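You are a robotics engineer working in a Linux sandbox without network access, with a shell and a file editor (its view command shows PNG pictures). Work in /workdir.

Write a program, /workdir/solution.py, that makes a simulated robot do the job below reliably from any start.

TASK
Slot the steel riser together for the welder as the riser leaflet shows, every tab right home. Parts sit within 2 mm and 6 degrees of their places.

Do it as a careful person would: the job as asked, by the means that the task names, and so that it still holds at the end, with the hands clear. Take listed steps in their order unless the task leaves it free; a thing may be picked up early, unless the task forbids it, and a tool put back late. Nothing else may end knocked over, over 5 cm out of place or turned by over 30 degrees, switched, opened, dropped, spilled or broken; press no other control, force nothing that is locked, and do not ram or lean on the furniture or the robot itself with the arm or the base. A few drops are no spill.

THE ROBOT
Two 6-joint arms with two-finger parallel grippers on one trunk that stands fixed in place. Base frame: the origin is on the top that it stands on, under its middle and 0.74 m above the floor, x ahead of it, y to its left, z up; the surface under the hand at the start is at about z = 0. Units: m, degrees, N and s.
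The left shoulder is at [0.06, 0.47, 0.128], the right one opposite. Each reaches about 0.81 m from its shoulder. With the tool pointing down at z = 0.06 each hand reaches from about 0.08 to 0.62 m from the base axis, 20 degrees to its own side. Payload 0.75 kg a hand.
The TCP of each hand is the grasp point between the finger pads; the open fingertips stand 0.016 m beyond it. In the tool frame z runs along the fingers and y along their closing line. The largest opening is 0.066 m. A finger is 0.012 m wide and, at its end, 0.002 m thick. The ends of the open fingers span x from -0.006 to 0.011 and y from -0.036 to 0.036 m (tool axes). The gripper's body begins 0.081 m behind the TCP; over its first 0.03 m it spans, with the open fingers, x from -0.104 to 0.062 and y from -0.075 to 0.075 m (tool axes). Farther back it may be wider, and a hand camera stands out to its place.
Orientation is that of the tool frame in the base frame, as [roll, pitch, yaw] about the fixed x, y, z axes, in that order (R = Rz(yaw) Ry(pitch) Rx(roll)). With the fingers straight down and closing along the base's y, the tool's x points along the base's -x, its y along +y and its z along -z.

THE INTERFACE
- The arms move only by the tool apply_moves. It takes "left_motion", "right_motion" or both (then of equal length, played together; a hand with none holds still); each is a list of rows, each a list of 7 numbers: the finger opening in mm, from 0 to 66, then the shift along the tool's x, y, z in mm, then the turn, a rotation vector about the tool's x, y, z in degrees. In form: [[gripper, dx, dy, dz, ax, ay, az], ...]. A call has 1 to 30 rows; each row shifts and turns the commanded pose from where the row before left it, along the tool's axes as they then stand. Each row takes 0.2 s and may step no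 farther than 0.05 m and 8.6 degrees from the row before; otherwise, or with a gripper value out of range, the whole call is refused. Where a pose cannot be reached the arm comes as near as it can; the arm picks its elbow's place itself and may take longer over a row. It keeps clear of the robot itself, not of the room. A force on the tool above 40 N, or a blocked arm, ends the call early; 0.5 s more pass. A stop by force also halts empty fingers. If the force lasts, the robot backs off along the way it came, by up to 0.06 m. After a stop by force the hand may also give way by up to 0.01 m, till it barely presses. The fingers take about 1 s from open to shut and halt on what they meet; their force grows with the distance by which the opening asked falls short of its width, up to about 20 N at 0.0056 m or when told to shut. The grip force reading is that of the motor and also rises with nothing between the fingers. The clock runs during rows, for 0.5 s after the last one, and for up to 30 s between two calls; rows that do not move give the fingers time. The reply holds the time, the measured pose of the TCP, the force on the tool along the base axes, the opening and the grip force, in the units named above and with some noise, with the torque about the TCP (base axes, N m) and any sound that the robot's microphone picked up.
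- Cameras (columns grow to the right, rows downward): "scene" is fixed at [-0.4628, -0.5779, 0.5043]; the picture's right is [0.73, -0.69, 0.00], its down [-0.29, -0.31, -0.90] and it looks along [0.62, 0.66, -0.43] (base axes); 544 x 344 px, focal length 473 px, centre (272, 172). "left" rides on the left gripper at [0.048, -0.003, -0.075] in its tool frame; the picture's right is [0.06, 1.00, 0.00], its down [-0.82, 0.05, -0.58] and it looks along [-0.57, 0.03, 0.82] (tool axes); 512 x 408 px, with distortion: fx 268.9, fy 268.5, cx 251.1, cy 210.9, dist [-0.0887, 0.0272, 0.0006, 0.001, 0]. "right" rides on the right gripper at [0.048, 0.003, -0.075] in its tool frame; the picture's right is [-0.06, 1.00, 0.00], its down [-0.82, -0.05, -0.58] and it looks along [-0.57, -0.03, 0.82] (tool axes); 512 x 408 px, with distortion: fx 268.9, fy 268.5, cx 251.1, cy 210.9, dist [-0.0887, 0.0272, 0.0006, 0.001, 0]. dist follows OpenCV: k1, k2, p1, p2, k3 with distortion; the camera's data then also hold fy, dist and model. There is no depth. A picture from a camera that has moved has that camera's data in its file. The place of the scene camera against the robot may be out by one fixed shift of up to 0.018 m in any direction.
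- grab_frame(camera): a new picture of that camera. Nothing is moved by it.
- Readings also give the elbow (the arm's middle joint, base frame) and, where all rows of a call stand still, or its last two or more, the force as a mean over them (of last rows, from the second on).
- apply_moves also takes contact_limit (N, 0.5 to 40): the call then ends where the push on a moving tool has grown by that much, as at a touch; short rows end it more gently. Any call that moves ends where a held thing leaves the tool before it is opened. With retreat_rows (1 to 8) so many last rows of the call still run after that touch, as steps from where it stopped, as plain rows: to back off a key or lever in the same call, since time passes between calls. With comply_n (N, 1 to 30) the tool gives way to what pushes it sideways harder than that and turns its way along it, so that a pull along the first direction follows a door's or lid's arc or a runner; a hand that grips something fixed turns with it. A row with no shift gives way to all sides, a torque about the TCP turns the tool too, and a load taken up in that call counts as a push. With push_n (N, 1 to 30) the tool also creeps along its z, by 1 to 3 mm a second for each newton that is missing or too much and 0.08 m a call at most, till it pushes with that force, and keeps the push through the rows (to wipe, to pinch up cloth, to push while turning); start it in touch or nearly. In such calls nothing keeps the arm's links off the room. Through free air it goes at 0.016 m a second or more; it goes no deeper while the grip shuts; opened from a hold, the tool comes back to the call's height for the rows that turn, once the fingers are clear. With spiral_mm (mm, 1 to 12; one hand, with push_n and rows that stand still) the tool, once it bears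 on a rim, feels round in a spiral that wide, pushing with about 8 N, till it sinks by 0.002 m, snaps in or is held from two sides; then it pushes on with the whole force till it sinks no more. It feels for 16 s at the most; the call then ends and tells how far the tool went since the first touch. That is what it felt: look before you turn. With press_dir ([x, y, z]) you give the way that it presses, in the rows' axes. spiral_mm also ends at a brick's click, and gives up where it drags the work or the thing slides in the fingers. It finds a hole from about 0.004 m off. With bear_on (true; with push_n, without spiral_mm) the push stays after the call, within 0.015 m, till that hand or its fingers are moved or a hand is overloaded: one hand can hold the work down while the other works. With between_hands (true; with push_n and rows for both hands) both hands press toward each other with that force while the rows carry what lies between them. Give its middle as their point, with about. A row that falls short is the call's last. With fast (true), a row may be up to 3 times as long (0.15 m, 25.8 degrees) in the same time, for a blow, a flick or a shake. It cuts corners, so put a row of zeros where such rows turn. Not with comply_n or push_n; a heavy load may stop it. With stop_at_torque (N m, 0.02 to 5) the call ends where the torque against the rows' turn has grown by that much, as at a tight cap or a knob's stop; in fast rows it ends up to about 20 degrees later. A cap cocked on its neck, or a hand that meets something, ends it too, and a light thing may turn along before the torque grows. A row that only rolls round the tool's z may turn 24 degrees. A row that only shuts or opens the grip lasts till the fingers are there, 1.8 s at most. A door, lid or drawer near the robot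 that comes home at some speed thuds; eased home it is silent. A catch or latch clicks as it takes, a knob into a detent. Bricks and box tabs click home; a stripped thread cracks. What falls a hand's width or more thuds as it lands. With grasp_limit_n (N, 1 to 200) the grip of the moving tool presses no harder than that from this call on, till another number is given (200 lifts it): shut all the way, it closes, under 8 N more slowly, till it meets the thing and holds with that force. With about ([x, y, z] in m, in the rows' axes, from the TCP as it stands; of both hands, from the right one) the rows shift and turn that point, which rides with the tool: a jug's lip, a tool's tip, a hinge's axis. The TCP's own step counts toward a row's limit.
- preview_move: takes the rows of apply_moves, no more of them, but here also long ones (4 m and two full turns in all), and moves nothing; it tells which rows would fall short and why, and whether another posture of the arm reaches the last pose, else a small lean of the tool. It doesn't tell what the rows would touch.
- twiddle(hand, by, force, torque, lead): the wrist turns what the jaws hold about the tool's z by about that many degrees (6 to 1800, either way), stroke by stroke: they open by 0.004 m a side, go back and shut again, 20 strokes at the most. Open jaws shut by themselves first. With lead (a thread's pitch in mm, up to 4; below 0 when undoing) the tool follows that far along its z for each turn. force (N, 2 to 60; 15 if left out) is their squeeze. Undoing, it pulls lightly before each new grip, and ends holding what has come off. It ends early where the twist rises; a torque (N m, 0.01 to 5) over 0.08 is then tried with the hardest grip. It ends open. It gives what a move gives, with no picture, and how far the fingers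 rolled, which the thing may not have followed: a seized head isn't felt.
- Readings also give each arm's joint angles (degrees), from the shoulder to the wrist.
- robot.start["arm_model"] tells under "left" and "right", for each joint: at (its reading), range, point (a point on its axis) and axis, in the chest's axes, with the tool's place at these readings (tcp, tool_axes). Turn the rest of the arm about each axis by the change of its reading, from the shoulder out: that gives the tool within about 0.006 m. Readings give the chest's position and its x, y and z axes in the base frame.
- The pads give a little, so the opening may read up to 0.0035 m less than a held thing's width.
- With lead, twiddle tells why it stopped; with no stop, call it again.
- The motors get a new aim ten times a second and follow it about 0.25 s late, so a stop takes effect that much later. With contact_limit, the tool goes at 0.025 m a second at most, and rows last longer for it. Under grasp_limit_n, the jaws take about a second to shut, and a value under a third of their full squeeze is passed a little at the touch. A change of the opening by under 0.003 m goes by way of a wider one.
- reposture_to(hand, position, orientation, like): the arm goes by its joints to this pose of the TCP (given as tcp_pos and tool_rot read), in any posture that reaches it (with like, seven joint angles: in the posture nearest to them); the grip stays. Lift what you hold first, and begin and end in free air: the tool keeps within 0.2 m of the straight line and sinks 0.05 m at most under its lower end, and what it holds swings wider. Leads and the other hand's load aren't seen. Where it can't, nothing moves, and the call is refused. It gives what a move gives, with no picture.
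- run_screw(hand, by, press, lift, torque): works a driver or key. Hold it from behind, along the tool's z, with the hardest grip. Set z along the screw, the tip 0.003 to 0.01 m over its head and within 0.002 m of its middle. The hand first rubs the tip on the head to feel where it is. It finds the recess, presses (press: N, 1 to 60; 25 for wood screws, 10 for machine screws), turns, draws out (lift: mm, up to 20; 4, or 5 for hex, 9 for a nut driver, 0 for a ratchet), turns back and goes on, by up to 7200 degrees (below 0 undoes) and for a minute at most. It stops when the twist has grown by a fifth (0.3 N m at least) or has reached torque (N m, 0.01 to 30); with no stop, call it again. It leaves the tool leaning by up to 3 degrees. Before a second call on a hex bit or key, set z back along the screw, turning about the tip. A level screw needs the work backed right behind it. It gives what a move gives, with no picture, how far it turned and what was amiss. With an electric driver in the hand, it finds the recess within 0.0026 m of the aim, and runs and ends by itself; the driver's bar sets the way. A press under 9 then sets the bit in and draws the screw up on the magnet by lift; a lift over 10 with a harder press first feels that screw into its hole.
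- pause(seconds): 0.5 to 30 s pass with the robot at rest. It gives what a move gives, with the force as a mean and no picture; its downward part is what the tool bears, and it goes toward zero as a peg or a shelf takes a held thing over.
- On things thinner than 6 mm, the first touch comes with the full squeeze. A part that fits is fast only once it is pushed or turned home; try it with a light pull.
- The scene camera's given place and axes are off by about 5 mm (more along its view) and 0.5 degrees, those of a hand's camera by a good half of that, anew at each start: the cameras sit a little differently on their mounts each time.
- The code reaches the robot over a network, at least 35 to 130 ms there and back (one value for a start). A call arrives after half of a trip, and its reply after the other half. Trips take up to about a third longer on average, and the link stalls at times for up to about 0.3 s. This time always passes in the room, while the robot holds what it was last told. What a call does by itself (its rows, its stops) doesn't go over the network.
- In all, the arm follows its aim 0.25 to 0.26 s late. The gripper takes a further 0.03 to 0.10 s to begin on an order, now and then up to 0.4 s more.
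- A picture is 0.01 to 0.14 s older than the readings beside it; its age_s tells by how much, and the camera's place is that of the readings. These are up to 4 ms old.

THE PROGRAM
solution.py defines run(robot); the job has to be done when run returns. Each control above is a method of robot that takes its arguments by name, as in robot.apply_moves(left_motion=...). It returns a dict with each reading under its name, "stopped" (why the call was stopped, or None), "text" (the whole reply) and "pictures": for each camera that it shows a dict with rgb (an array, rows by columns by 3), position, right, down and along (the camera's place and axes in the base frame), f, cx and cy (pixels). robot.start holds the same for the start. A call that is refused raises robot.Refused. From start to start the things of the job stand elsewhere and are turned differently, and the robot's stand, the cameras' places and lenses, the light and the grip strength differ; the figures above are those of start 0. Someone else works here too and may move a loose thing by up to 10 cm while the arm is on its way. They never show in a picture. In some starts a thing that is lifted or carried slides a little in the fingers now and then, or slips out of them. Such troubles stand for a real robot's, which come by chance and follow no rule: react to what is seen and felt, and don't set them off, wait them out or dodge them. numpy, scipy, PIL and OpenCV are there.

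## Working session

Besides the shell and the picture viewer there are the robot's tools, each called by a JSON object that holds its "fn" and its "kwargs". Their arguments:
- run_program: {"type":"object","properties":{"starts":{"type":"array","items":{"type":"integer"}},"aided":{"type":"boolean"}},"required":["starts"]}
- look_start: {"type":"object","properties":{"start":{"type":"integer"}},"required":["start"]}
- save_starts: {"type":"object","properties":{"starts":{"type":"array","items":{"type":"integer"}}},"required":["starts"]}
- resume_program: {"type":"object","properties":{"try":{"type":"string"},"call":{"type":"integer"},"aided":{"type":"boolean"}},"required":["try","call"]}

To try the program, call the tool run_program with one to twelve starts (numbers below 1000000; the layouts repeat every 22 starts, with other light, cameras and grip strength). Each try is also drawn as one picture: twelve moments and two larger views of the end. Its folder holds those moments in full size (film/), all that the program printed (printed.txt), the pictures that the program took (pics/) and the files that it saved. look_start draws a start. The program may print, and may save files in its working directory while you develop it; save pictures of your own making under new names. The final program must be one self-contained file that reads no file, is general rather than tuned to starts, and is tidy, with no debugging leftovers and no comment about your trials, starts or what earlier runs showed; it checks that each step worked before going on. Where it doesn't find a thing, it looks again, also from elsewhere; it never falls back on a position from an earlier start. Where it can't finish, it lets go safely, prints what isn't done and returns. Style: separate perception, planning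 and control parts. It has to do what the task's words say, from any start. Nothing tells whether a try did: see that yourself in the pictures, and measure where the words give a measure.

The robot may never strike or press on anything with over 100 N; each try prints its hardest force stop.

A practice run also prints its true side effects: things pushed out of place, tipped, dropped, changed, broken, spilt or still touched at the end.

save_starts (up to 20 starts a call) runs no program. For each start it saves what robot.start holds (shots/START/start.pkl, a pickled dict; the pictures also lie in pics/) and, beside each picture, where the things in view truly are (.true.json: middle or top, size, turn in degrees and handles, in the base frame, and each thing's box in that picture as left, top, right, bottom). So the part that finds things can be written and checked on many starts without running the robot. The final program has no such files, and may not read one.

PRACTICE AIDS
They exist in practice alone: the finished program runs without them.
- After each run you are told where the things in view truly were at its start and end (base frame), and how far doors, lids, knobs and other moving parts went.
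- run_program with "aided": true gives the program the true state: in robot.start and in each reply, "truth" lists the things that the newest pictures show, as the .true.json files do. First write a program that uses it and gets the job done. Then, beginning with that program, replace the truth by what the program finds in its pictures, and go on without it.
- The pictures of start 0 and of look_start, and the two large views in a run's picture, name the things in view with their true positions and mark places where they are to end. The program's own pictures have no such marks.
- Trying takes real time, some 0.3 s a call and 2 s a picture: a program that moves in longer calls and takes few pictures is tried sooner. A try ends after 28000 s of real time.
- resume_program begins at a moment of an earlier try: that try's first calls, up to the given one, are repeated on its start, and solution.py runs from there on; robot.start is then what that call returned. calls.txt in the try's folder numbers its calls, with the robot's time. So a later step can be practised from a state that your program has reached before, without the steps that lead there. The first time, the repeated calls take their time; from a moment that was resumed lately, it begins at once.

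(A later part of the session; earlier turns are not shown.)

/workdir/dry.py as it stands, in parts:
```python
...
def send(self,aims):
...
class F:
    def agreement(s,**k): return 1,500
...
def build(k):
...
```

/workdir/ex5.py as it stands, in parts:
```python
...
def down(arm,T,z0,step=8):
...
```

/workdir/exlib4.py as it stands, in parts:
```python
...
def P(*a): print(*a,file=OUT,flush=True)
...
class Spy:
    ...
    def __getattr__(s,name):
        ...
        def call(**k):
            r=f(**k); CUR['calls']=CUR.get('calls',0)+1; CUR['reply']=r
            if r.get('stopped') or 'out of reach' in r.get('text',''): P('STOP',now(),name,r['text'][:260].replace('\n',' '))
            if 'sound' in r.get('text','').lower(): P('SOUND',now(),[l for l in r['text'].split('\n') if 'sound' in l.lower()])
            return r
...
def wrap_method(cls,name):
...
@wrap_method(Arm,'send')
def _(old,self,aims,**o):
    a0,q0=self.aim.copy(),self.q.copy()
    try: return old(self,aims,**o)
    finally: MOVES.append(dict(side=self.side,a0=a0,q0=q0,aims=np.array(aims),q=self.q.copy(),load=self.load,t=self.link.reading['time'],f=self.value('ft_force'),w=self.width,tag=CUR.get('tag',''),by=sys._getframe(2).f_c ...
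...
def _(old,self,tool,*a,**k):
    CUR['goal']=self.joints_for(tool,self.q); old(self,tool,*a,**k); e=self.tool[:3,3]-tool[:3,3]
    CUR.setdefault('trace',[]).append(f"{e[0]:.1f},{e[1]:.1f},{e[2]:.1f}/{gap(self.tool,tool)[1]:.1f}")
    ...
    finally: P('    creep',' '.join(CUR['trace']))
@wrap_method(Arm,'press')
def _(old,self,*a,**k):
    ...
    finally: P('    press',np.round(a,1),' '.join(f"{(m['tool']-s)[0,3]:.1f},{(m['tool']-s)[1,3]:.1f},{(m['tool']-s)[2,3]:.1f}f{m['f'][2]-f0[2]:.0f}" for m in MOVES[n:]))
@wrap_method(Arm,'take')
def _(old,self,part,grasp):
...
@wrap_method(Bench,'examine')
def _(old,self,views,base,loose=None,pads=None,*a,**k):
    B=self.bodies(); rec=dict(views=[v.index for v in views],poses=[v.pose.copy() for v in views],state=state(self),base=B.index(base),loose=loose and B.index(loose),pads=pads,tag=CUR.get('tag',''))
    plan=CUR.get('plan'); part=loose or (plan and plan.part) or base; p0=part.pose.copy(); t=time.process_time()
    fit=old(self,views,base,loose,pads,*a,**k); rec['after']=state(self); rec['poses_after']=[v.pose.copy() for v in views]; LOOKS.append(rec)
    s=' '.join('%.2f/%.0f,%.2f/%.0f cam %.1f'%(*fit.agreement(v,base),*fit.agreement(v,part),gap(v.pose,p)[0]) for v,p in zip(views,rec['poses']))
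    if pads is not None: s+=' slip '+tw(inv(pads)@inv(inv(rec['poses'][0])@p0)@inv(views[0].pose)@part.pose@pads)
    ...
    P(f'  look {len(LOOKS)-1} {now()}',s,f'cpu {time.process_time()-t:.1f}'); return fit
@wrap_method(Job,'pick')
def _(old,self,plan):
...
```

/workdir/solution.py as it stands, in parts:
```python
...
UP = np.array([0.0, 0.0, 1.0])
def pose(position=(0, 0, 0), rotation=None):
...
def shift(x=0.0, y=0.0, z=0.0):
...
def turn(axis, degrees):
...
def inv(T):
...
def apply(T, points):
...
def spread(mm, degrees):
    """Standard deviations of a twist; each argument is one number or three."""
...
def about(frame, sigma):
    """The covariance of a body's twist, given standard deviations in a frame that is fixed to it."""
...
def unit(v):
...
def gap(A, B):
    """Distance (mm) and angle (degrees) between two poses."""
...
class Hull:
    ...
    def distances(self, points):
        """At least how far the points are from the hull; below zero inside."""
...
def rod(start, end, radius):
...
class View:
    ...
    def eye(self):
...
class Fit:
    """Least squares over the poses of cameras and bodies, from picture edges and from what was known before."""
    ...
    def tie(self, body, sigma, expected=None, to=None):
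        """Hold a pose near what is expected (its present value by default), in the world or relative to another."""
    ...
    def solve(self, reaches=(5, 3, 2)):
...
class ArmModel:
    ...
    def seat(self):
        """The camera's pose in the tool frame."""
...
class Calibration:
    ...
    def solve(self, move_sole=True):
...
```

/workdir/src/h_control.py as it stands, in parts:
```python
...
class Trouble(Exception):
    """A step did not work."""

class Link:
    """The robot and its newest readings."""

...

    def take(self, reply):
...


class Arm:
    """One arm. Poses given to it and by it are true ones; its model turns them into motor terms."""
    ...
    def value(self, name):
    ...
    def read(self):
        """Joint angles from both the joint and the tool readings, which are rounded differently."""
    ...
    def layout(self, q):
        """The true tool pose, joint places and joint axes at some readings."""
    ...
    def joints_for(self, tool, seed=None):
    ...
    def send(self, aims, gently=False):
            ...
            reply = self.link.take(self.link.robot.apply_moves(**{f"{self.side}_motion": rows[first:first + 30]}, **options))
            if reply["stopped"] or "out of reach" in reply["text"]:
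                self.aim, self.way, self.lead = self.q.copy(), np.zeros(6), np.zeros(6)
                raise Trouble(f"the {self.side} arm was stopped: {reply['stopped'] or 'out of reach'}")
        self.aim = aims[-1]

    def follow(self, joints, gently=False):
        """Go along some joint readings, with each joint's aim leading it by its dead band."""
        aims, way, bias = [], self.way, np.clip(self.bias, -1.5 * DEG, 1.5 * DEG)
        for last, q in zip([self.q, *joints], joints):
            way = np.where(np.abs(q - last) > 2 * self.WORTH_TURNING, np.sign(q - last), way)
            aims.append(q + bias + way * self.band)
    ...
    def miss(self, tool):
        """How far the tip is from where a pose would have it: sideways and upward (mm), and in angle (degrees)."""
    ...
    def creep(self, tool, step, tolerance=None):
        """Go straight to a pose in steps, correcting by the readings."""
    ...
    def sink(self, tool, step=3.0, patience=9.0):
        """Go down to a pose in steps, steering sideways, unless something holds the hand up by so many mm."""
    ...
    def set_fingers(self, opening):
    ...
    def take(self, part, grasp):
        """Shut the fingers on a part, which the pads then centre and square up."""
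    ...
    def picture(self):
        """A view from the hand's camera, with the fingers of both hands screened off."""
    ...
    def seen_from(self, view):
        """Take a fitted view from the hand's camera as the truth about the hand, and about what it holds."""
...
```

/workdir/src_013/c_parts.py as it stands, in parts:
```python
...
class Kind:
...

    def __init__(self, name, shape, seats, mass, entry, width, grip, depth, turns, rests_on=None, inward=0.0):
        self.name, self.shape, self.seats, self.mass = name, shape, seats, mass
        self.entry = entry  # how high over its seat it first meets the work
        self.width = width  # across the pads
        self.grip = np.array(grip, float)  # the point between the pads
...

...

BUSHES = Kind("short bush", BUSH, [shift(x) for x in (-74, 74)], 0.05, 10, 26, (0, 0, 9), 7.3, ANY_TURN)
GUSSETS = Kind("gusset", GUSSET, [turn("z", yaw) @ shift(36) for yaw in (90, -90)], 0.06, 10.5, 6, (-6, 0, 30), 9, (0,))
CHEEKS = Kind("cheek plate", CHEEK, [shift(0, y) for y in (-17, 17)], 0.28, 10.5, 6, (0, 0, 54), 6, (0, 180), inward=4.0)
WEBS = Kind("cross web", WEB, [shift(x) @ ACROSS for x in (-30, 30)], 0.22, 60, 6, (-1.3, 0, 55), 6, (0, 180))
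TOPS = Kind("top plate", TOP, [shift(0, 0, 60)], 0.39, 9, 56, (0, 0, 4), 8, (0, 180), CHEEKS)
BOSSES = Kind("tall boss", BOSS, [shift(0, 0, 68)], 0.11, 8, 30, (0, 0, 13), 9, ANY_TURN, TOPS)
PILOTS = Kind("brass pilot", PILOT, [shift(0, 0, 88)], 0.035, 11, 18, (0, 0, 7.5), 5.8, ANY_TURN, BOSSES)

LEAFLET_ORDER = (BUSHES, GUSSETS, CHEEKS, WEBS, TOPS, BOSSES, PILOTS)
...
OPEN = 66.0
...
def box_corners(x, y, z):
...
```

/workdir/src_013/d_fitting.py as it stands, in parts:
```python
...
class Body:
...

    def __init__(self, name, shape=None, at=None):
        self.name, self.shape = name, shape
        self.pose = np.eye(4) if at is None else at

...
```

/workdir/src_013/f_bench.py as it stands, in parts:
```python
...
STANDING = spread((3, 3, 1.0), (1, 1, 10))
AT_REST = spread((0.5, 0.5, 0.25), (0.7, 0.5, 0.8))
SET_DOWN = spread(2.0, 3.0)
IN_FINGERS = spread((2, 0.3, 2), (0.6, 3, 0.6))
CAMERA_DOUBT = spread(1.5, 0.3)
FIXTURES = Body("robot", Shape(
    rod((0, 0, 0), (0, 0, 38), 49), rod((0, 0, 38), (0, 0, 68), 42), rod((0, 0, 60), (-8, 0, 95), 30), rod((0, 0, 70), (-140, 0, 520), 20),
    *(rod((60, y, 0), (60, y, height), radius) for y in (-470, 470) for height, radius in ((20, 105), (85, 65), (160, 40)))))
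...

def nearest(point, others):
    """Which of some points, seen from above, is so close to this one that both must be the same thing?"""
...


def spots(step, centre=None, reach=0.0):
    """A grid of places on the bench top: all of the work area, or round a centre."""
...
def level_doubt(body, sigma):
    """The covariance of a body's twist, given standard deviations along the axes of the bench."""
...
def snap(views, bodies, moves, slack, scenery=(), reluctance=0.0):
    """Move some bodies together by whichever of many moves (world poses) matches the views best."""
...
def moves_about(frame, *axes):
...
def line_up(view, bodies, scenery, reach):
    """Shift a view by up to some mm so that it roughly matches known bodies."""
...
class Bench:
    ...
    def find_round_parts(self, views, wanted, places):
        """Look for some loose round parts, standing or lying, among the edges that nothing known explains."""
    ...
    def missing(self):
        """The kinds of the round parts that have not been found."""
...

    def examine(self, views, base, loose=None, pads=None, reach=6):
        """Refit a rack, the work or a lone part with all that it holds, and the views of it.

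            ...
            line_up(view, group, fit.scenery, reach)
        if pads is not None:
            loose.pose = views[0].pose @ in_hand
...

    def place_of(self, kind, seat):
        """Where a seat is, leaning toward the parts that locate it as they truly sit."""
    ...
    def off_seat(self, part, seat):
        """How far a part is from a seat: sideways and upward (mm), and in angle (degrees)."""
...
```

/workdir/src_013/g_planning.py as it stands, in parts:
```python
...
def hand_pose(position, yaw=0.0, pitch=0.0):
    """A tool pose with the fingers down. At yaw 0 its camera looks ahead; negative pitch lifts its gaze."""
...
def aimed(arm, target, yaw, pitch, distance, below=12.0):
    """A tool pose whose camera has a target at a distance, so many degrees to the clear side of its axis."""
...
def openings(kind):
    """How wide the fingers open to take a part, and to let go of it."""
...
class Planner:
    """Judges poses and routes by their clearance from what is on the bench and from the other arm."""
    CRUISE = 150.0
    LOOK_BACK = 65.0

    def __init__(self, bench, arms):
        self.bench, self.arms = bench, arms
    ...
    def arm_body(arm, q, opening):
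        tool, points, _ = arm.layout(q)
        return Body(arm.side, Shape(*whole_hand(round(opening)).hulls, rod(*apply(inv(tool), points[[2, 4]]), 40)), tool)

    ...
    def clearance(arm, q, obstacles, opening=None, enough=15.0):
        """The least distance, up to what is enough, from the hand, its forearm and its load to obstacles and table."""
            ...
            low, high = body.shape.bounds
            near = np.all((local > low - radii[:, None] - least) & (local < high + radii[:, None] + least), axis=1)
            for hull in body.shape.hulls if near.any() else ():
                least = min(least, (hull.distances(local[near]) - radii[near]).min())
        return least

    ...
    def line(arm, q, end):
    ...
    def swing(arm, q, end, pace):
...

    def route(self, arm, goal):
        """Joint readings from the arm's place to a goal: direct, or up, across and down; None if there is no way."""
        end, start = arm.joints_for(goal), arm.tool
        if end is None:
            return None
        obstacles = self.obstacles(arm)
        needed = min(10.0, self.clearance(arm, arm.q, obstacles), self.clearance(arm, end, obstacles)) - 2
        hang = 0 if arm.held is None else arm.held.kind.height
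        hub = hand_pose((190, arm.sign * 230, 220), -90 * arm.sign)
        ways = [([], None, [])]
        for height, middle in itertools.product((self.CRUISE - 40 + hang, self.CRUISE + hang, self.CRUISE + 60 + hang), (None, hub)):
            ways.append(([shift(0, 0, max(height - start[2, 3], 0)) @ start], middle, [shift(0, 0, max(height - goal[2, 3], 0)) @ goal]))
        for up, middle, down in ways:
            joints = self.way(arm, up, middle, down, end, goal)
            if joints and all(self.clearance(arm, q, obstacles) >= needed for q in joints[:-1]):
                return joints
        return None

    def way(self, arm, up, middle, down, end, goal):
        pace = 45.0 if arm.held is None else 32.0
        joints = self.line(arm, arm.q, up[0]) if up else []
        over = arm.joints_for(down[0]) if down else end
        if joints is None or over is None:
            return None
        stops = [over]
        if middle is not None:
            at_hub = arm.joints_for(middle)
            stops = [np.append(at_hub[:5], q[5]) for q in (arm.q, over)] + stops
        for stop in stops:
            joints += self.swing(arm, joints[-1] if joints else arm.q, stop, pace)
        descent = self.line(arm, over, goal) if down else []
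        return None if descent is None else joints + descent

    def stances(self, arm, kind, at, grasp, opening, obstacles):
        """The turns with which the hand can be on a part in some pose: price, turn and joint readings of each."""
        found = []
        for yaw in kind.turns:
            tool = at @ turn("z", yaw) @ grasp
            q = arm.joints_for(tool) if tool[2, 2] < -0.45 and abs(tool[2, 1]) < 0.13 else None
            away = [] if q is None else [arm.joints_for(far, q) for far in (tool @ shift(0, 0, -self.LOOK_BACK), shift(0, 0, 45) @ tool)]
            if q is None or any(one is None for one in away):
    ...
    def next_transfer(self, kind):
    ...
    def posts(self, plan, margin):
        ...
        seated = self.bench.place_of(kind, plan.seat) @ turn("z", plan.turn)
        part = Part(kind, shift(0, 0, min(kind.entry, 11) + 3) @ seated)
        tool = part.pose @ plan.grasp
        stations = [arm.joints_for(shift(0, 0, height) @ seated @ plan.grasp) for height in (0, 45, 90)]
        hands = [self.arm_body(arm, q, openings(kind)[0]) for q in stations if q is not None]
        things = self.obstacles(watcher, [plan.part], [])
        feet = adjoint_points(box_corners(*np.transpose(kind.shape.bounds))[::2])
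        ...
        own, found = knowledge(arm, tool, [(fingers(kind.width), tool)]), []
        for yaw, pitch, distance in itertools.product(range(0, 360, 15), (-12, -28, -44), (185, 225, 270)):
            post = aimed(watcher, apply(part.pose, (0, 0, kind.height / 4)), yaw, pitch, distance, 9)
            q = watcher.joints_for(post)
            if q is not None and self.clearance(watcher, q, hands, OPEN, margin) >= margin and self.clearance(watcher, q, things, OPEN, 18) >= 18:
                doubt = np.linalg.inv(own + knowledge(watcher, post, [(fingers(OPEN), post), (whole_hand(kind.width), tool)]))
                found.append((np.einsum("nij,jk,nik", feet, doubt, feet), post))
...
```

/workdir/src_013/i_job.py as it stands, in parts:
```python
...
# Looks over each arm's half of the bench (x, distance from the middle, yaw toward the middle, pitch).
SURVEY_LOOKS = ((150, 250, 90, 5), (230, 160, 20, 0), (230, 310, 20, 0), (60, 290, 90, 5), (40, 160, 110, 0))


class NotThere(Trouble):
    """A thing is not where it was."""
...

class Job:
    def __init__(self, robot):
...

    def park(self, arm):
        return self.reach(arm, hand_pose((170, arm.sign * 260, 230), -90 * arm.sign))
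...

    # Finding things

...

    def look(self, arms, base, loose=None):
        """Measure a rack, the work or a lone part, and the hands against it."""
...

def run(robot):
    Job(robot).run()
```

```bash
cd /workdir && python - <<'EOF'
import re
def sub(f,a,b,new):
    s=open(f).read(); i=s.index(a); j=s.index(b,i) if b else len(s); open(f,'w').write(s[:i]+new+s[j:])
def rep(f,a,b):
    s=open(f).read(); assert s.count(a)==1,(a,s.count(a)); open(f,'w').write(s.replace(a,b))
sub('src/f_bench.py','    def examine(','    def place_of','''    def examine(self, views, base, loose=None, pads=None, hints=(), reach=6):
        """Refit a rack, the work or a lone part with all that it holds, and the views of it.

        A loose part may be farther from where it was thought to be, or near one of the hinted poses. If pads is given
        (their frame, in the part's), it is in the fingers of the hand that took the first view.
        Gives how far the views bear out the base and the loose part.
        """
        group, scenery = [body for body in self.group(base) if body is not loose], [FIXTURES, *self.bodies()]
        believed = [view.pose for view in views]
        for view in views:
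            line_up(view, group, scenery, reach)
        if loose is None:
            share = self.refit(views, believed, group).agreement()[0]
            return share, share
        if pads is not None:
            loose.pose = views[0].pose @ inv(believed[0]) @ loose.pose
        guesses, corners = [loose.pose], box_corners(*np.transpose(loose.shape.bounds))
        moves = ((3, 1), (3, 1), (9, 1), 0, (9, 3), 0) if pads is None else ((8, 1), 0, (12, 1), 0, (18, 2), 0)
        snap(views[-1:], [loose], moves_about(loose.pose @ (np.eye(4) if pads is None else pads), *moves), 2, scenery, 0.002)
        for guess in [*hints, loose.pose]:
            if all(np.linalg.norm(apply(guess, corners) - apply(other, corners), axis=1).max() > 1.5 for other in guesses):
                guesses.append(guess)
        things, outcomes = [*views, *group, loose], []
        start = [thing.pose for thing in things[:-1]]
        for guess in guesses:
            set_poses(things, [*start, guess])
            fit = self.refit(views, believed, group, loose, pads)
            share, count = fit.agreement(body=loose)
            shares = max(fit.agreement(view, base)[0] for view in views), share * min(count / 25, 1)
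            outcomes.append((shares[1] - 0.015 * len(outcomes), shares, [thing.pose for thing in things]))
        _, shares, poses = max(outcomes, key=lambda outcome: outcome[0])
        set_poses(things, poses)
        return shares

    def refit(self, views, believed, group, loose=None, pads=None):
        base, shown = group[0], group + [loose] * (loose is not None)
        fit = Fit([*views, *shown], [FIXTURES, *self.bodies()])
        fit.tie(base, level_doubt(base, STANDING if isinstance(base, Part) else spread((2, 2, 0.5), (0.15, 0.15, 1))))
        for part in group[1:]:
            fit.tie(part, AT_REST, to=base)
        for view, at in zip(views, believed):
            fit.look(view, shown).tie(view, CAMERA_DOUBT, at)
        if pads is not None:
            fit.tie(loose, about(pads, IN_FINGERS), to=views[0])
        elif loose is not None:
            fit.tie(loose, SET_DOWN, to=base)
        return fit.solve()

''')
rep('src/f_bench.py','def nearest(point','''def set_poses(things, poses):
    for thing, at in zip(things, poses):
        thing.pose = at


def nearest(point''')
# kinds: gates
f='src/c_parts.py'
rep(f,'mass, entry, width','mass, gates, width')
rep(f,'        self.entry = entry  # how high over its seat it first meets the work\n','        self.gates = gates  # the heights over its seat at which it has to enter something\n')
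rep(f,'0.05, 10, 26','0.05, (10,), 26'); rep(f,'0.06, 10.5, 6','0.06, (10.5,), 6'); rep(f,'0.28, 10.5, 6','0.28, (10.5,), 6')
rep(f,'0.22, 60, 6','0.22, (60, 30, 10.5), 6'); rep(f,'0.39, 9, 56','0.39, (9,), 56'); rep(f,'0.11, 8, 30','0.11, (8,), 30'); rep(f,'0.035, 11, 18','0.035, (11,), 18')
# planner
f='src/g_planning.py'
rep(f,'min(kind.entry, 11) + 3','kind.gates[-1] + 3')
sub(f,'    def route(self','    def stances','''    def route(self, arm, goal):
        """Joint readings from the arm's place to a goal: direct, or up, across and down; None if there is no way."""
        end, start = arm.joints_for(goal), arm.tool
        if end is None:
            return None
        obstacles = self.obstacles(arm)
        ends = [(at, self.clearance(arm, q, obstacles, enough=self.MARGINS[0])) for at, q in ((start, arm.q), (goal, end))]
        if ends[1][1] < 0:
            return None
        hang = 0 if arm.held is None else arm.held.kind.height
        hub = hand_pose((190, arm.sign * 230, 220), -90 * arm.sign)
        ways = [([], None, [])]
        for height, middle in itertools.product(self.CRUISE + hang + np.array([-40, 0, 60]), (None, hub)):
            ways.append(([shift(0, 0, max(height - start[2, 3], 0)) @ start], middle, [shift(0, 0, max(height - goal[2, 3], 0)) @ goal]))

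        @functools.cache
        def joints_of(k):
            return self.way(arm, *ways[k], end, goal)

        def roomy(q, margin):
            """Only near its ends may a route keep less than the margin."""
            tool = arm.layout(q)[0]
            needed = min(margin, *(room + margin / 120 * max(gap(tool, at)[0] - 25, 0) for at, room in ends))
            return self.clearance(arm, q, obstacles, enough=margin) >= needed - 2

        for margin, k in itertools.product(self.MARGINS, range(len(ways))):
            if joints_of(k) and all(roomy(q, margin) for q in joints_of(k)[:-1]):
                return joints_of(k)
        return None

    def way(self, arm, up, middle, down, end, goal):
        """Joint readings straight up, across and straight down, with a short rest at the corners."""
        pace = 45.0 if arm.held is None else 32.0
        joints = self.line(arm, arm.q, up[0]) if up else []
        over = arm.joints_for(down[0]) if down else end
        if joints is None or over is None:
            return None
        stops, joints = [over], joints + joints[-1:]
        if middle is not None:
            at_hub = arm.joints_for(middle)
            stops = [np.append(at_hub[:5], q[5]) for q in (arm.q, over)] + stops
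        for stop in stops:
            joints += self.swing(arm, joints[-1] if joints else arm.q, stop, pace)
        descent = self.line(arm, over, goal) if down else []
        return None if descent is None else joints + [over] * len(down) + descent

    def hands(self, arm, tools, opening):
        """The room that an arm takes in some poses."""
        return [self.arm_body(arm, q, opening) for q in map(arm.joints_for, tools) if q is not None]

    def keeps_off(self, arm, q, bodies, margin):
        return q is not None and self.clearance(arm, q, bodies, enough=margin) >= margin

''')
rep(f,'    LOOK_BACK = 65.0\n','    LOOK_BACK = 65.0\n    MARGINS = (26.0, 12.0)\n')
rep(f,'''        stations = [arm.joints_for(shift(0, 0, height) @ seated @ plan.grasp) for height in (0, 45, 90)]
        hands = [self.arm_body(arm, q, openings(kind)[0]) for q in stations if q is not None]
''','''        stations = [shift(0, 0, height) @ seated @ plan.grasp for height in (0, 45, 90)] + [seated @ plan.grasp @ shift(0, 0, -self.LOOK_BACK)]
        hands = self.hands(arm, stations, openings(kind)[0])
''')
rep(f,'''            q = watcher.joints_for(post)
            if q is not None and self.clearance(watcher, q, hands, OPEN, margin) >= margin and self.clearance(watcher, q, things, OPEN, 18) >= 18:
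''','''            q = watcher.joints_for(post)
            if self.keeps_off(watcher, q, hands, margin) and self.keeps_off(watcher, q, things, 20):
''')
# control
f='src/h_control.py'
rep(f,'''class Link:''','''class Astray(Trouble):
    """A thing is not where it was thought to be."""

    def __init__(self, body):
        super().__init__(f"the {body.name} is not where it was")
        self.body = body


class Link:''')
rep(f,'''            if reply["stopped"] or "out of reach" in reply["text"]:
                self.aim, self.way, self.lead = self.q.copy(), np.zeros(6), np.zeros(6)
                raise Trouble(f"the {self.side} arm was stopped: {reply['stopped'] or 'out of reach'}")
        self.aim = aims[-1]
''','''            if reply["stopped"] or "out of reach" in reply["text"]:
                self.aim, self.way, self.lead = self.q.copy(), np.zeros(6), np.zeros(6)
                raise Trouble(f"the {self.side} arm was stopped: {reply['stopped'] or 'out of reach'}")
        self.aim = aims[-1]
        if self.let_slip():
            raise Trouble(f"the {self.held.name} left the fingers")

    def let_slip(self):
        return self.held is not None and self.width < self.held.kind.width - 4
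''')
f='src/i_job.py'
sub(f,'class NotThere','class Job','')
rep(f,'SURVEY_LOOKS = ','SURVEY_LOOKS = ')
rep(f,'''(40, 160, 110, 0))
''','''(40, 160, 110, 0))
# Where a hand waits (x, distance from the middle, height, yaw toward the middle).
RESTS = ((170, 260, 230, 90), (230, 360, 250, 30), (110, 300, 300, 160), (250, 420, 330, 0))
''')
sub(f,'    def park(self','    # Finding things','''    def park(self, arm, avoid=()):
        """Wait out of the way, well off some bodies."""
        rests = [hand_pose((x, y * arm.sign, z), -yaw * arm.sign) for x, y, z, yaw in RESTS]
        return any(self.planner.keeps_off(arm, arm.joints_for(rest), avoid, 35) and self.reach(arm, rest) for rest in rests)

    def go(self, arm, goal, then=()):
        """Go to a pose, with the other arm making way for it and for the poses that are to follow."""
        other, room = self.planner.other(arm), self.planner.hands(arm, [goal, *then], OPEN)
        if self.planner.keeps_off(other, other.q, room, 25) and self.reach(arm, goal):
            return
        if not (self.park(other, room) and self.reach(arm, goal)):
            raise Trouble(f"the {arm.side} hand has no way to its goal")

    def slide(self, arm, goal):
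        """Go straight to a pose nearby."""
        joints = self.planner.line(arm, arm.q, goal)
        if joints is None:
            raise Trouble(f"the {arm.side} arm cannot reach far enough")
        arm.follow(joints, True)

''')
sub(f,'    def look(self','def run(robot)','''    def look(self, arms, base, loose=None, hints=()):
        """Measure a rack, the work or a lone part, and the hands against it."""
        views, bodies = [arm.picture() for arm in arms], self.bench.bodies()
        pads = None if arms[0].held is None else pose(loose.kind.grip, arms[0].grip[:3, :3].T)
        before = [body.pose for body in bodies]
        for body, share in zip((base, loose), self.bench.examine(views, base, loose, pads, hints)):
            if share < 0.45:
                set_poses(bodies, before)
                raise Astray(body)
        for arm, view in zip(arms, views):
            arm.seen_from(view)

    def search(self, centre):
        """Look for the missing round parts: near a place first, then all over the bench."""
        arm = min(self.arms, key=lambda one: -one.sign * centre[1])
        views = []
        for yaw in (90, 20, 150):
            if self.reach(arm, aimed(arm, centre * (1, 1, 0), -yaw * arm.sign, 0, 280)):
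                views.append(arm.picture())
        self.bench.find_round_parts(views, self.bench.missing(), spots(3, centre, 130))

    # Moving parts

    def pick(self, plan):
        arm, part = plan.arm, plan.part
        part.pose = part.pose @ turn("z", plan.spin)
        tool = part.pose @ plan.grasp
        arm.opening = OPEN if part.base is None else openings(part.kind)[0]
        self.go(arm, tool @ shift(0, 0, -Planner.LOOK_BACK), [tool, shift(0, 0, 50) @ tool])
        self.look([arm], part.base or part)
        arm.opening = openings(part.kind)[0]
        arm.creep(part.pose @ plan.grasp @ shift(0, 0, part.kind.grip[2] - part.kind.height - part.kind.depth - 8), 12, 1.5)
        self.look([arm], part.base or part)
        arm.creep(part.pose @ plan.grasp, 5, 0.8)
        arm.take(part, plan.grasp)
        arm.creep(shift(0, 0, 15) @ arm.tool, 5)
        self.slide(arm, shift(0, 0, self.planner.hover_height(arm, arm.tool)) @ arm.tool)

    def seated(self, plan):
        return self.bench.place_of(plan.part.kind, plan.seat) @ turn("z", plan.turn)

    def over_seat(self, plan, height, inward=0.0):
        """The tool pose that holds the part at some height over its seat."""
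        at = self.seated(plan)
        aside = inward * unit(self.bench.sole.pose[:3, 3] - at[:3, 3]) if inward else 0
        return pose(height * UP + aside) @ at @ inv(plan.arm.grip)

    def watch(self, plan, hints=()):
        """Measure the part against the work from both hands; how high it is over its seat."""
        self.look([plan.arm, self.planner.other(plan.arm)], self.bench.sole, plan.part, hints)
        return self.bench.off_seat(plan.part, plan.seat)[1]

    def insert(self, plan):
        """Bring the held part down into its seat, lining it up over each gate; how high it ends over the seat."""
        arm, kind = plan.arm, plan.part.kind
        arm.creep(self.over_seat(plan, kind.gates[0] + 11, kind.inward), 7)
        self.watch(plan)
        for gate in kind.gates:
            if not arm.sink(self.over_seat(plan, gate + 3.5)):
                return self.watch(plan)
            self.watch(plan)
            for _ in range(2):
                aside, _, angle = arm.miss(self.over_seat(plan, 0))
                if aside > 1.3 or angle > 1.5:
                    arm.creep(self.over_seat(plan, gate + 3), 3, 0.7)
                    self.watch(plan)
        arm.sink(self.over_seat(plan, -1.5), 2.6)
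        return self.watch(plan, [self.seated(plan)])

    def place(self, plan):
        arm, part, kind = plan.arm, plan.part, plan.part.kind
        watcher = self.planner.other(arm)
        watcher.opening = OPEN
        if not any(self.reach(watcher, post) for post in self.planner.posts(plan, 30)[:8]):
            raise Trouble("the other hand finds no place to watch from")
        arm.drift = np.eye(4)
        if not self.reach(arm, self.over_seat(plan, self.planner.hover_height(arm, self.over_seat(plan, 0, kind.inward)), kind.inward)):
            raise Trouble(f"the {part.name} cannot be carried to its seat")
        self.watch(plan)
        if not any(self.insert(plan) < 2.5 for _ in range(3)):
            raise Trouble(f"the {part.name} does not go home")
        arm.held, part.base = None, self.bench.sole
        arm.set_fingers(openings(kind)[1])
        arm.creep(arm.tool @ shift(0, 0, -18), 6)
        self.slide(arm, arm.tool @ shift(0, 0, -30))
        self.watch(plan, [self.seated(plan)])
        aside, above, angle = self.bench.off_seat(part, plan.seat)
        if above > 1.3 or angle > 4:
            raise Trouble(f"the {part.name} is not home")
        part.seat = plan.seat

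    def fit_one(self, kind):
        for _ in range(3):
            plan = self.planner.next_transfer(kind)
            if plan is None:
                raise Trouble(f"no {kind.name} can be brought to its seat")
            try:
                self.pick(plan)
                break
            except Astray as astray:
                if not (astray.body is plan.part and kind.round):
                    raise
                self.bench.parts.remove(plan.part)
                self.search(plan.part.middle)
        self.place(plan)

    def run(self):
        self.survey()
        for kind in LEAFLET_ORDER:
            for _ in kind.seats:
                self.fit_one(kind)
        for arm in self.arms:
            self.park(arm)


''')
# dev logging
f='exlib4.py'
sub(f,"@wrap_method(Arm,'press')","@wrap_method(Arm,'take')",'''@wrap_method(Arm,'sink')
def _(old,self,tool,*a,**k):
    n=len(MOVES); f0=np.array(self.value('ft_force')); tip=self.tip; r=None
    try: r=old(self,tool,*a,**k); return r
    finally: P('    sink',r,' '.join("%.1f,%.1f,%.1f"%tuple(apply(m['tool'],tip)-apply(tool,tip))+f"f{m['f'][2]-f0[2]:.0f}" for m in MOVES[n:]))
''')
rep(f,"e=self.tool[:3,3]-tool[:3,3]","e=apply(self.tool,self.tip)-apply(tool,self.tip)")
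rep(f,"def _(old,self,aims,**o):","def _(old,self,aims,*o):"); rep(f,"return old(self,aims,**o)","return old(self,aims,*o)")
rep(f,"def _(old,self,views,base,loose=None,pads=None,*a,**k):","def _(old,self,views,base,loose=None,pads=None,hints=(),*a,**k):")
rep(f,"pads=pads,tag","pads=pads,hints=hints,tag"); rep(f,"fit=old(self,views,base,loose,pads,*a,**k)","CUR['fits']=0; fit=old(self,views,base,loose,pads,hints,*a,**k)")
sub(f,"    s=' '.join('%.2f/%.0f","    if pads is not None","""    s='%.2f %.2f h%d cam '%(*fit,CUR['fits'])+' '.join('%.1f'%gap(v.pose,p)[0] for v,p in zip(views,rec['poses']))
""")
rep(f,"@wrap_method(Job,'pick')","""@wrap_method(Bench,'refit')
def _(old,self,*a,**k): CUR['fits']=CUR.get('fits',0)+1; return old(self,*a,**k)
@wrap_method(Job,'pick')""")
rep(f,"r['text'][:260].replace('\\n',' '))","r.get('stopped'),[l for l in r['text'].split('\\n') if ':' not in l[:26] or 'reach' in l])")
EOF
cat src/*.py exlib4.py > solution.py; grep -n "entry" src/*.py dry.py; cat dry.py
```

```text
"""Planning only: true layouts, perfect arms, no pictures."""
from tools2 import *
loadsrc(globals())
import time,json,traceback
NAMES={'short bush':BUSHES,'tall boss':BOSSES,'brass pilot':PILOTS}
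def layout(k):
    T=[]
    for kk in (k,k+22):
        if os.path.exists(f'shots/{kk}'): T+=truth_of(kk)
    if os.path.exists(f'runs/012_start{k}'):
        rp=Replay(f'runs/012_start{k}'); T+=[t for l in rp.pics for t in (l['truth'] or [])]
    out=[]
    for t in T:
        if not any(o['name']==t['name'] and np.linalg.norm(np.subtract(o['centre'],t['centre']))<0.02 for o in out): out.append(t)
    return out
def send(self,aims):
    self.rows=getattr(self,'rows',0)+len(self.rows_through(aims))+2.5
    self.aim=aims[-1]; self.q=self.aim.copy()
    if self.held is not None: self.held.pose=self.tool@self.grip
Arm.send=send; Arm.DEAD_BAND=np.zeros(6)
Arm.width=property(lambda s:s._w); 
def press(self,d): self.send([self.joints_for(shift(0,0,-d)@self.tool,self.q)])
Arm.press=press; Arm.relax=lambda s,b:None
class F:
    def agreement(s,**k): return 1,500
Job.look=lambda *a,**k:F()
def build(k):
    job=Job(FakeRobot(k)); b=job.bench; L=layout(k)
    at=lambda t,z:pose((t['centre'][0]*1000,t['centre'][1]*1000,z))@turn('z',t['yaw'])
    for t in L:
        if t['name']=='slotted sole plate': b.sole=Body('sole plate',SOLE,at(t,12))
        if t['name']=='riser leaflet': b.leaflet=Body('leaflet',LEAFLET,at(t,0)@shift(0,-94,0))
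        if t['name'] in RACKS:
            r=b.racks[t['name']]=Body(t['name'],RACKS[t['name']][0],at(t,0)); b.parts+=[Part(kd,r.pose@p,r) for kd,p in RACKS[t['name']][1]]
        if t['name'] in NAMES:
            kd=NAMES[t['name']]; b.parts.append(Part(kd,at(t,max(t['foot_top_z'][0]*1000,0)*(t['tilt']<45))@kd.postures()['lying' if t['tilt']>45 else 'standing'][0]))
    if b.sole is None: b.sole=Body('sole plate',SOLE,shift(130,50,12)@turn('z',-90))
    if b.leaflet is None: b.leaflet=Body('leaflet',LEAFLET,shift(290,60,0)@turn('z',-90))
    for a in job.arms: a.q=a.aim=a.joints_for(hand_pose((170,a.sign*260,230),-90*a.sign))
    return job
if __name__=='__main__':
  for k in map(int,sys.argv[1:]):
    job=build(k); t=time.time(); s=f'{k}:'
    nt=Planner.next_transfer; po=Planner.posts
    def spy(self,kind):
        global s
        p=nt(self,kind)
        if p:
            p.arm._w=kind.width; T=self.bench.place_of(kind,p.seat)@turn('z',p.turn)@p.grasp@DOWN
            s+=f" {kind.name.split()[-1][:4]}{p.arm.side[0].upper()}{heading(T):.0f}/{lean(T):.0f}${p.price:.0f}"
        return p
    def spy2(self,plan,m):
        global s
        r=po(self,plan,m); s+=f"[{len(r)}:{heading(r[0]@DOWN):.0f}/{lean(r[0]@DOWN):.0f}]" if r else '[none]'; return r
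    Planner.next_transfer=spy; Planner.posts=spy2
    for kind in LEAFLET_ORDER:
        for _ in kind.seats:
            try: job.fit_one(kind)
            except Trouble as e:
                s+=f' !{e}! '
                free=[x for x in kind.seats if not any(p.seat is x for p in job.bench.parts)][0]
                c=[p for p in job.bench.parts if p.kind is kind and p.seat is None] or [Part(kind,np.eye(4))]
                c.sort(key=lambda p:not any(a.held is p for a in job.arms))
                if c[0] not in job.bench.parts: job.bench.parts.append(c[0])
                for a in job.arms: a.held=None; a.opening=OPEN; a.q=a.aim=a.joints_for(hand_pose((170,a.sign*260,230),-90*a.sign))
                c[0].seat=free; c[0].base=job.bench.sole; c[0].pose=job.bench.sole.pose@free
    Planner.next_transfer=nt; Planner.posts=po
    print(s,f'cpu {time.time()-t:.0f} sim {sum(a.rows for a in job.arms)*0.2:.0f}',flush=True)
```

```bash
cd /workdir && python - <<'EOF'
s=open('dry.py').read()
s=s.replace("def send(self,aims):","def send(self,aims,gently=False):").replace("Arm.send=send; Arm.DEAD_BAND=np.zeros(6)","Arm.send=send; Arm.DEAD_BAND=np.zeros(6)+1e-6; Arm.GAIN=1")
a=s.index("def press"); b=s.index("def build")
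s=s[:a]+"Job.look=lambda *a,**k:None\n"+s[b:]
open('dry.py','w').write(s)
EOF
(timeout 560 python dry.py 0 1 2 3 4 5 6 7 8 9 11 > v/d1.txt 2>&1 &) ; timeout 560 python dry.py 13 14 15 16 17 18 19 20 21 > v/d2.txt 2>&1; sleep 45; cat v/d1.txt v/d2.txt | sed -E 's/\[[0-9]+:[-0-9]+\/[0-9]+\]//g' | cut -c1-330
```

```text
0: bushR75/0$8 bushR90/20$16 gussR0/0$5 gussR0/0$7 platL-90/0$9 platL-90/0$9 webL0/0$11 webL0/0$11 platR90/0$7 bossR75/0$8 piloR90/0$11 cpu 35 sim 383
1: bushR75/0$9 bushR75/20$16 gussR0/0$5 gussR0/0$7 platL-90/0$8 platL-90/0$8 webL0/0$11 webL0/0$11 platR90/0$7 bossR75/0$8 piloL-90/0$8 cpu 25 sim 383
2: bushL-75/0$9 bushR90/0$9 gussR0/0$5 gussR0/0$7 platL-90/0$9 platL-90/0$9 webL0/0$11 webL0/0$11 platR90/0$7 bossR90/0$8 piloR90/0$10 cpu 28 sim 372
3: bushL-75/0$9 bushR90/0$15 gussR0/0$5 gussR0/0$7 platL-90/0$8 platL-90/0$8 webL0/0$11 webL0/0$11 platR90/0$7 bossL-75/0$8 !the tall boss cannot be carried to its seat!  piloR75/0$12 cpu 35 sim 371
4: bushL-75/0$8 bushR75/0$9 gussR0/0$5 gussR0/0$7 platL-90/0$9 platL-90/0$9 webL0/0$11 webL0/0$11 platR90/0$7 bossR75/0$8 piloL-75/0$7 cpu 26 sim 380
5: bushR90/0$9 bushR75/20$16 gussR0/0$5 gussR0/0$7 platL-90/0$8 platL-90/0$9 webL0/0$11 webL0/0$11 platR90/0$7 bossR90/0$8 piloR75/0$10 cpu 29 sim 372
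6: bushR75/0$8 bushR90/0$12 gussR0/0$3 gussR0/0$5 platL-90/0$9 platL-90/0$9 webL0/0$11 webL0/0$13 platR90/0$5 bossR90/0$6 piloR75/0$9 cpu 27 sim 390
7: bushR75/0$9 bushR90/20$16 gussR0/0$5 gussR0/0$7 platL-90/0$8 platL-90/0$8 webL0/0$11 webL0/0$11 platR90/0$7 bossR90/48$23 piloR75/0$10 cpu 29 sim 390
8: bushR90/0$10 bushR75/20$16 gussR0/0$5 gussR0/0$7 platL-90/0$9 platL-90/0$9 webL0/0$11 webL0/0$11 platR90/0$7 bossL-75/0$8 !the tall boss cannot be carried to its seat!  piloR90/0$12 cpu 22 sim 376
9: bushR90/0$14 bushR75/20$16 gussR0/0$5 gussR0/0$7 platL-90/0$9 platL-90/0$9 webL0/0$11 webL0/0$11 platR90/0$7 bossR90/20$11 piloR75/0$10 cpu 28 sim 384
11: bushR75/0$8 bushR90/20$16 gussR0/0$5 gussR0/0$7 platL-90/0$8 platL-90/0$8 webL0/0$11 webL0/0$11 platR90/0$7 bossR-45/48$30 piloR90/0$11 cpu 23 sim 399
13: bushR75/0$8 bushR90/20$16 gussR0/0$5 gussR0/0$7 platL-90/0$9 platL-90/0$9 webL0/0$11 webL0/0$11 platR90/0$7 bossR75/0$8 piloL-75/0$8 cpu 30 sim 370
14: bushR75/0$8 bushL-75/0$11 !the other hand finds no place to watch from!  gussR0/0$5 gussR0/0$7 platL-90/0$8 platL-90/0$8 webL0/0$11 webL0/0$11 platR90/0$7 bossR75/0$8 piloR75/0$10 cpu 33 sim 358
15: bushL-75/0$8 bushR75/0$10 gussR0/0$5 gussR0/0$7 platL-90/0$8 platL-90/0$8 webL0/0$11 webL0/0$11 platR90/0$7 bossR90/0$8 piloL-75/0$10 cpu 30 sim 376
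16: bushR90/0$9 bushL-75/0$12 !the other hand finds no place to watch from!  gussR0/0$5 gussR0/0$7 platL-90/0$9 platL-90/0$9 webL0/0$11 webL0/0$11 platR90/0$7 bossR75/0$8 piloR75/0$10 cpu 36 sim 361
17: bushR90/0$10 bushR90/20$16 gussR0/0$5 gussR0/0$7 platL-90/0$8 platL-90/0$8 webL0/0$11 webL0/0$11 platR90/0$7 bossR75/0$8 piloR75/0$10 cpu 32 sim 383
18: bushL-75/0$8 bushR75/0$8 gussR0/0$5 gussR0/0$7 platL-90/0$8 platL-90/0$8 webL0/0$11 webL0/0$11 platR90/0$7 bossR90/0$8 piloR75/0$11 cpu 30 sim 373
19: bushR75/0$9 bushR90/20$19 gussR0/0$5 gussR0/0$7 platL-90/0$7 platL-90/0$8 webL0/0$11 webL0/0$11 platR90/0$7 bossR90/0$8 piloL-75/0$9 cpu 24 sim 366
20: bushR90/0$9 bushR75/20$16 gussR0/0$5 gussR0/0$7 platL-90/0$9 platL-90/0$9 webL0/0$11 webL0/0$11 platR90/0$7 bossR75/0$8 piloR90/48$24 cpu 24 sim 394
21: bushR90/0$9 bushL-45/20$15 gussR0/0$5 gussR0/0$7 platL-90/0$9 platL-90/0$9 webL0/0$12 webL0/0$12 platR90/0$7 bossR90/0$8 piloR75/0$10 cpu 30 sim 372
```

```bash
cd /workdir && cat > edit.py <<'EOF'
def sub(f,a,b,new):
    s=open(f).read(); i=s.index(a); j=s.index(b,i) if b else len(s); open(f,'w').write(s[:i]+new+s[j:])
def rep(f,a,b):
    s=open(f).read(); assert s.count(a)==1,(a,s.count(a)); open(f,'w').write(s.replace(a,b))
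EOF
python - <<'EOF'
from edit import *
f='src/i_job.py'
sub(f,'''        watcher = self.planner.other(arm)
        watcher.opening''','        self.watch(plan)\n        if not any(self.insert','''        watcher = self.planner.other(arm)
        arm.drift, watcher.opening = np.eye(4), OPEN
        low = self.over_seat(plan, 0, kind.inward)
        self.go(arm, shift(0, 0, self.planner.hover_height(arm, low)) @ low, [low])
        if not any(self.reach(watcher, post) for post in self.planner.posts(plan, 30)[:12]):
            raise Trouble("the other hand finds no place to watch from")
''')
EOF
(timeout 560 python dry.py 0 2 3 7 8 11 > v/d1.txt 2>&1 &) ; timeout 560 python dry.py 14 16 18 19 20 21 > v/d2.txt 2>&1; sleep 15; cat v/d1.txt v/d2.txt | sed -E 's/ [a-z]{3,4}[LR]-?[0-9]+\/[0-9]+\$[0-9]+//g' | cut -c1-330; cat src/*.py exlib4.py > solution.py
```

```text
0:[5:-90/44] !the right hand has no way to its goal! [4:-30/44][8:-45/44][6:135/44][5:60/44][5:90/44][7:90/44][10:-90/44][9:-105/44][12:-60/44] cpu 32 sim 361
2:[3:105/44][5:-90/44][4:-30/44][10:-45/44][5:60/44][5:60/44][5:90/44][7:90/44][8:-90/44][9:-90/44][10:-60/44] cpu 28 sim 392
3:[3:105/44][5:-90/44][4:-30/44][8:-45/44][5:60/44][6:135/44][6:90/44][8:90/44][9:-90/44][6:105/44][9:-60/44] cpu 30 sim 385
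7:[5:-105/44] !the right hand has no way to its goal! [3:-30/44][7:-45/44][5:120/44][4:60/44][4:90/44][7:90/44][7:-90/44][39:-45/44][9:-60/44] cpu 27 sim 368
8:[3:-90/44][6:-15/44][3:-30/44][8:-45/44][5:120/44][4:60/44][4:90/44][7:90/44][9:-135/44][5:105/44][10:-60/44] cpu 27 sim 405
11:[4:-105/44] !the right hand has no way to its goal! [4:-30/44][8:-45/44][5:60/44][6:135/44][6:90/44][8:90/44][8:-135/44][44:-45/44][12:-60/44] cpu 29 sim 386
14:[3:-105/44][3:105/44][4:-30/44][9:-45/44][6:135/44][5:60/44][6:90/44][8:90/44][9:-90/44][8:-105/44][10:-120/44] cpu 33 sim 384
16:[6:-90/44][3:105/44][4:-30/44][8:-45/44][5:60/44][6:135/44][5:90/44][7:90/44][9:-90/44][9:-105/44][10:-60/44] cpu 34 sim 386
18:[3:105/44][6:-105/44][4:-30/44][8:-45/44][6:135/44][5:60/44][5:90/44][7:90/44][10:-90/44][11:-90/44][11:-60/44] cpu 26 sim 375
19:[5:-105/44][9:-45/44][4:-30/44][7:-45/44][5:120/44][5:120/44][5:90/44][7:90/44][8:-90/44][8:-90/44][6:60/44] cpu 28 sim 378
20:[5:-90/44] !the right hand has no way to its goal! [6:-30/44][8:-45/44][5:120/44][5:120/44][5:90/44][7:90/44][11:180/44][10:-105/44][49:180/44] cpu 30 sim 372
21:[5:-90/44][6:120/44][3:-30/44][8:-45/44][6:135/44][5:120/44][7:90/44][5:90/44][8:-90/44][8:-90/44][9:-60/44] cpu 32 sim 379
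```

```bash
cd /workdir && cat > n7.py <<'EOF'
from dry import *
job=build(0); job.fit_one(BUSHES)
old=Planner.route
def spy(self,arm,goal):
    r=old(self,arm,goal); q=arm.joints_for(goal); print(arm.side,arm.tool[:3,3],'->',goal[:3,3],r and len(r),q is not None and self.clearance(arm,q,self.obstacles(arm),enough=40)); return r
Planner.route=spy
ow=Planner.way
def spy2(self,arm,up,middle,down,end,goal):
    j=ow(self,arm,up,middle,down,end,goal); O=self.obstacles(arm)
    print('   way',len(up),middle is not None,j and [round(self.clearance(arm,q,O,enough=40)) for q in j]); return j
Planner.way=spy2
nt=Planner.next_transfer
def s3(self,kind):
    p=nt(self,kind); p.arm._w=kind.width; return p
Planner.next_transfer=s3
job.fit_one(BUSHES)
EOF
sed -i 's/^Arm.width=property(lambda s:s._w); /Arm.width=property(lambda s:getattr(s,"_w",26))/' dry.py; python n7.py 2>&1 | tail -32 | cut -c1-200
```

```text
   way 0 False [17, 16, 25, 26, 40]
   way 1 False [31, 32, 32, 31, 26, 33, 28, 40, 40, 40]
right [130.78 -21.1   75.7 ] -> [  -6.67 -146.08   90.89] 10 40
   way 0 False [39, 40, 40, 40, 40, 40, 40, 40]
left [122.95 142.85  97.96] -> [170. 260. 230.] 8 40
   way 0 False [9, -18, -14, -18, -15, -9, 1, 21, 21, 15]
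   way 1 False [38, 40, 40, 40, 14, -3, 8, -8, -5, 7, 21, 30, 10, 7, 7, 29, 37, 15]
   way 1 True [38, 40, 40, 40, 40, 40, 40, 40, 40, 40, 40, 40, 40, 40, 40, 40, 40, 40, 40, 40, 40, 40, 40, 29, 17, 5, 7, 7, 29, 37, 15]
   way 1 False [39, 40, 40, 40, 40, 18, 10, 16, -3, 8, 20, 34, 30, 10, -10, -10, -7, 20, 40, 15]
   way 1 True [39, 40, 40, 40, 40, 40, 40, 40, 40, 40, 40, 40, 40, 40, 40, 40, 40, 40, 40, 40, 40, 40, 29, 11, -4, -10, -10, -7, 20, 40, 15]
   way 1 False None
   way 1 True None
right [ -12.8  -124.71   64.81] -> [130.   123.26  56.81] None 14.999999999999847
Traceback (most recent call last):
  File "/workdir/n7.py", line 16, in <module>
    job.fit_one(BUSHES)
    ~~~~~~~~~~~^^^^^^^^
  File "/workdir/src/i_job.py", line 193, in fit_one
    self.place(plan)
    ~~~~~~~~~~^^^^^^
  File "/workdir/src/i_job.py", line 164, in place
    self.go(arm, shift(0, 0, self.planner.hover_height(arm, low)) @ low, [low])
    ~~~~~~~^^^^^^^^^^^^^^^^^^^^^^^^^^^^^^^^^^^^^^^^^^^^^^^^^^^^^^^^^^^^^^^^^^^^
  File "/workdir/src/i_job.py", line 41, in go
    raise Trouble(f"the {arm.side} hand has no way to its goal")
dry.Trouble: the right hand has no way to its goal
```

```bash
cd /workdir && python - <<'EOF'
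from edit import *
f='src/g_planning.py'
rep(f,'''    def route(self, arm, goal):''','''    def route(self, arm, goal, other_at=None):''')
rep(f,'''        obstacles = self.obstacles(arm)
        ends =''','''        obstacles = self.obstacles(arm, other_at=other_at)
        ends =''')
rep(f,'''rod(*apply(inv(tool), points[[2, 4]]), 40)), tool)''','''rod(*apply(inv(tool), points[[2, 4]]), 40)), tool, halo=10.0)''')
rep(f,'''            near = np.all((local > low - radii[:, None] - least) & (local < high + radii[:, None] + least), axis=1)
            for hull in body.shape.hulls if near.any() else ():
                least = min(least, (hull.distances(local[near]) - radii[near]).min())
''','''            reach = radii[:, None] + body.halo + least
            near = np.all((local > low - reach) & (local < high + reach), axis=1)
            for hull in body.shape.hulls if near.any() else ():
                least = min(least, (hull.distances(local[near]) - radii[near]).min() - body.halo)
''')
rep(f,'(185, 225, 270)','(185, 210, 240, 275, 315)')
rep('src/d_fitting.py','''    def __init__(self, name, shape=None, at=None):
        self.name, self.shape = name, shape
''','''    def __init__(self, name, shape=None, at=None, halo=0.0):
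        self.name, self.shape = name, shape
        self.halo = halo  # how much wider a berth it is given than other things
''')
f='src/i_job.py'
sub(f,'    def park(self','    def slide(self','''    def rests(self, arm):
        poses = [hand_pose((x, y * arm.sign, z), -yaw * arm.sign) for x, y, z, yaw in RESTS]
        return [(at, q) for at, q in zip(poses, map(arm.joints_for, poses)) if q is not None]

    def park(self, arm):
        return any(self.reach(arm, at) for at, _ in self.rests(arm))

    def go(self, arm, goal, then=()):
        """Go to a pose, with the other arm making way for it and for the poses that are to follow."""
        other, room = self.planner.other(arm), self.planner.hands(arm, [goal, *then], OPEN)
        if self.planner.keeps_off(other, other.q, room, 15) and self.reach(arm, goal):
            return
        for at, q in self.rests(other):
            if self.planner.keeps_off(other, q, room, 25) and self.planner.route(arm, goal, [q]) and self.reach(other, at) and self.reach(arm, goal):
                return
        raise Trouble(f"the {arm.side} hand has no way to its goal")

''')
rep(f,'self.planner.posts(plan, 30)','self.planner.posts(plan, 20)')
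EOF
(timeout 560 python dry.py 0 1 2 3 4 5 6 7 8 9 11 > v/d1.txt 2>&1 &) ; timeout 560 python dry.py 13 14 15 16 17 18 19 20 21 > v/d2.txt 2>&1; sleep 70; cat v/d1.txt v/d2.txt | sed -E 's/ [a-z]{3,4}[LR]-?[0-9]+\/[0-9]+\$[0-9]+//g; s/:-?[0-9]+\/[0-9]+\]/]/g' | cut -c1-330; cat src/*.py exlib4.py > solution.py
```

```text
0:[16][29][22][28][16][13][20][26][30][28][37] cpu 52 sim 399
1:[16][23][21][27][15][12][19][25][25][23][17] cpu 39 sim 396
2:[7][15][20][29][12][14][19][25][25][24][32] cpu 38 sim 377
3:[8][14][20][28][13][17][20][26][26][17][33] cpu 36 sim 377
4:[8][15][21][28][15][11][19][24][26][25][17] cpu 44 sim 384
5:[16][27][20][31][15][12][19][25][28][27][36] cpu 49 sim 391
6:[8][12][14][23][19][14][21][28][19][19][20] cpu 52 sim 390
7:[13][25][19][27][12][9][17][25][22][85][30] cpu 52 sim 409
8:[13][24][18][28][13][10][17][25][25][14][32] cpu 34 sim 409
9:[15][33][23][28][15][10][25][18][29][41][38] cpu 36 sim 388
13:[11][27][21][27][19][15][22][28][25][24][20] cpu 41 sim 381
14:[12][8][21][29][17][14][21][26][26][25][34] cpu 38 sim 395
15:[8][14][21][31][16][12][20][26][28][27][18] cpu 40 sim 387
16:[18][8][22][30][11][16][20][26][29][26][36] cpu 36 sim 392
17:[13][24][18][27][12][10][17][25][22][22][30] cpu 37 sim 387
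18:[8][18][24][30][16][13][20][26][30][29][39] cpu 43 sim 390
19:[17][26][22][31][15][12][19][25][28][26][16] cpu 46 sim 384
20:[20][33][25][31][15][12][20][24][32][30][98] cpu 50 sim 406
21:[16][19][18][27][16][13][26][20][26][24][32] cpu 51 sim 397
```

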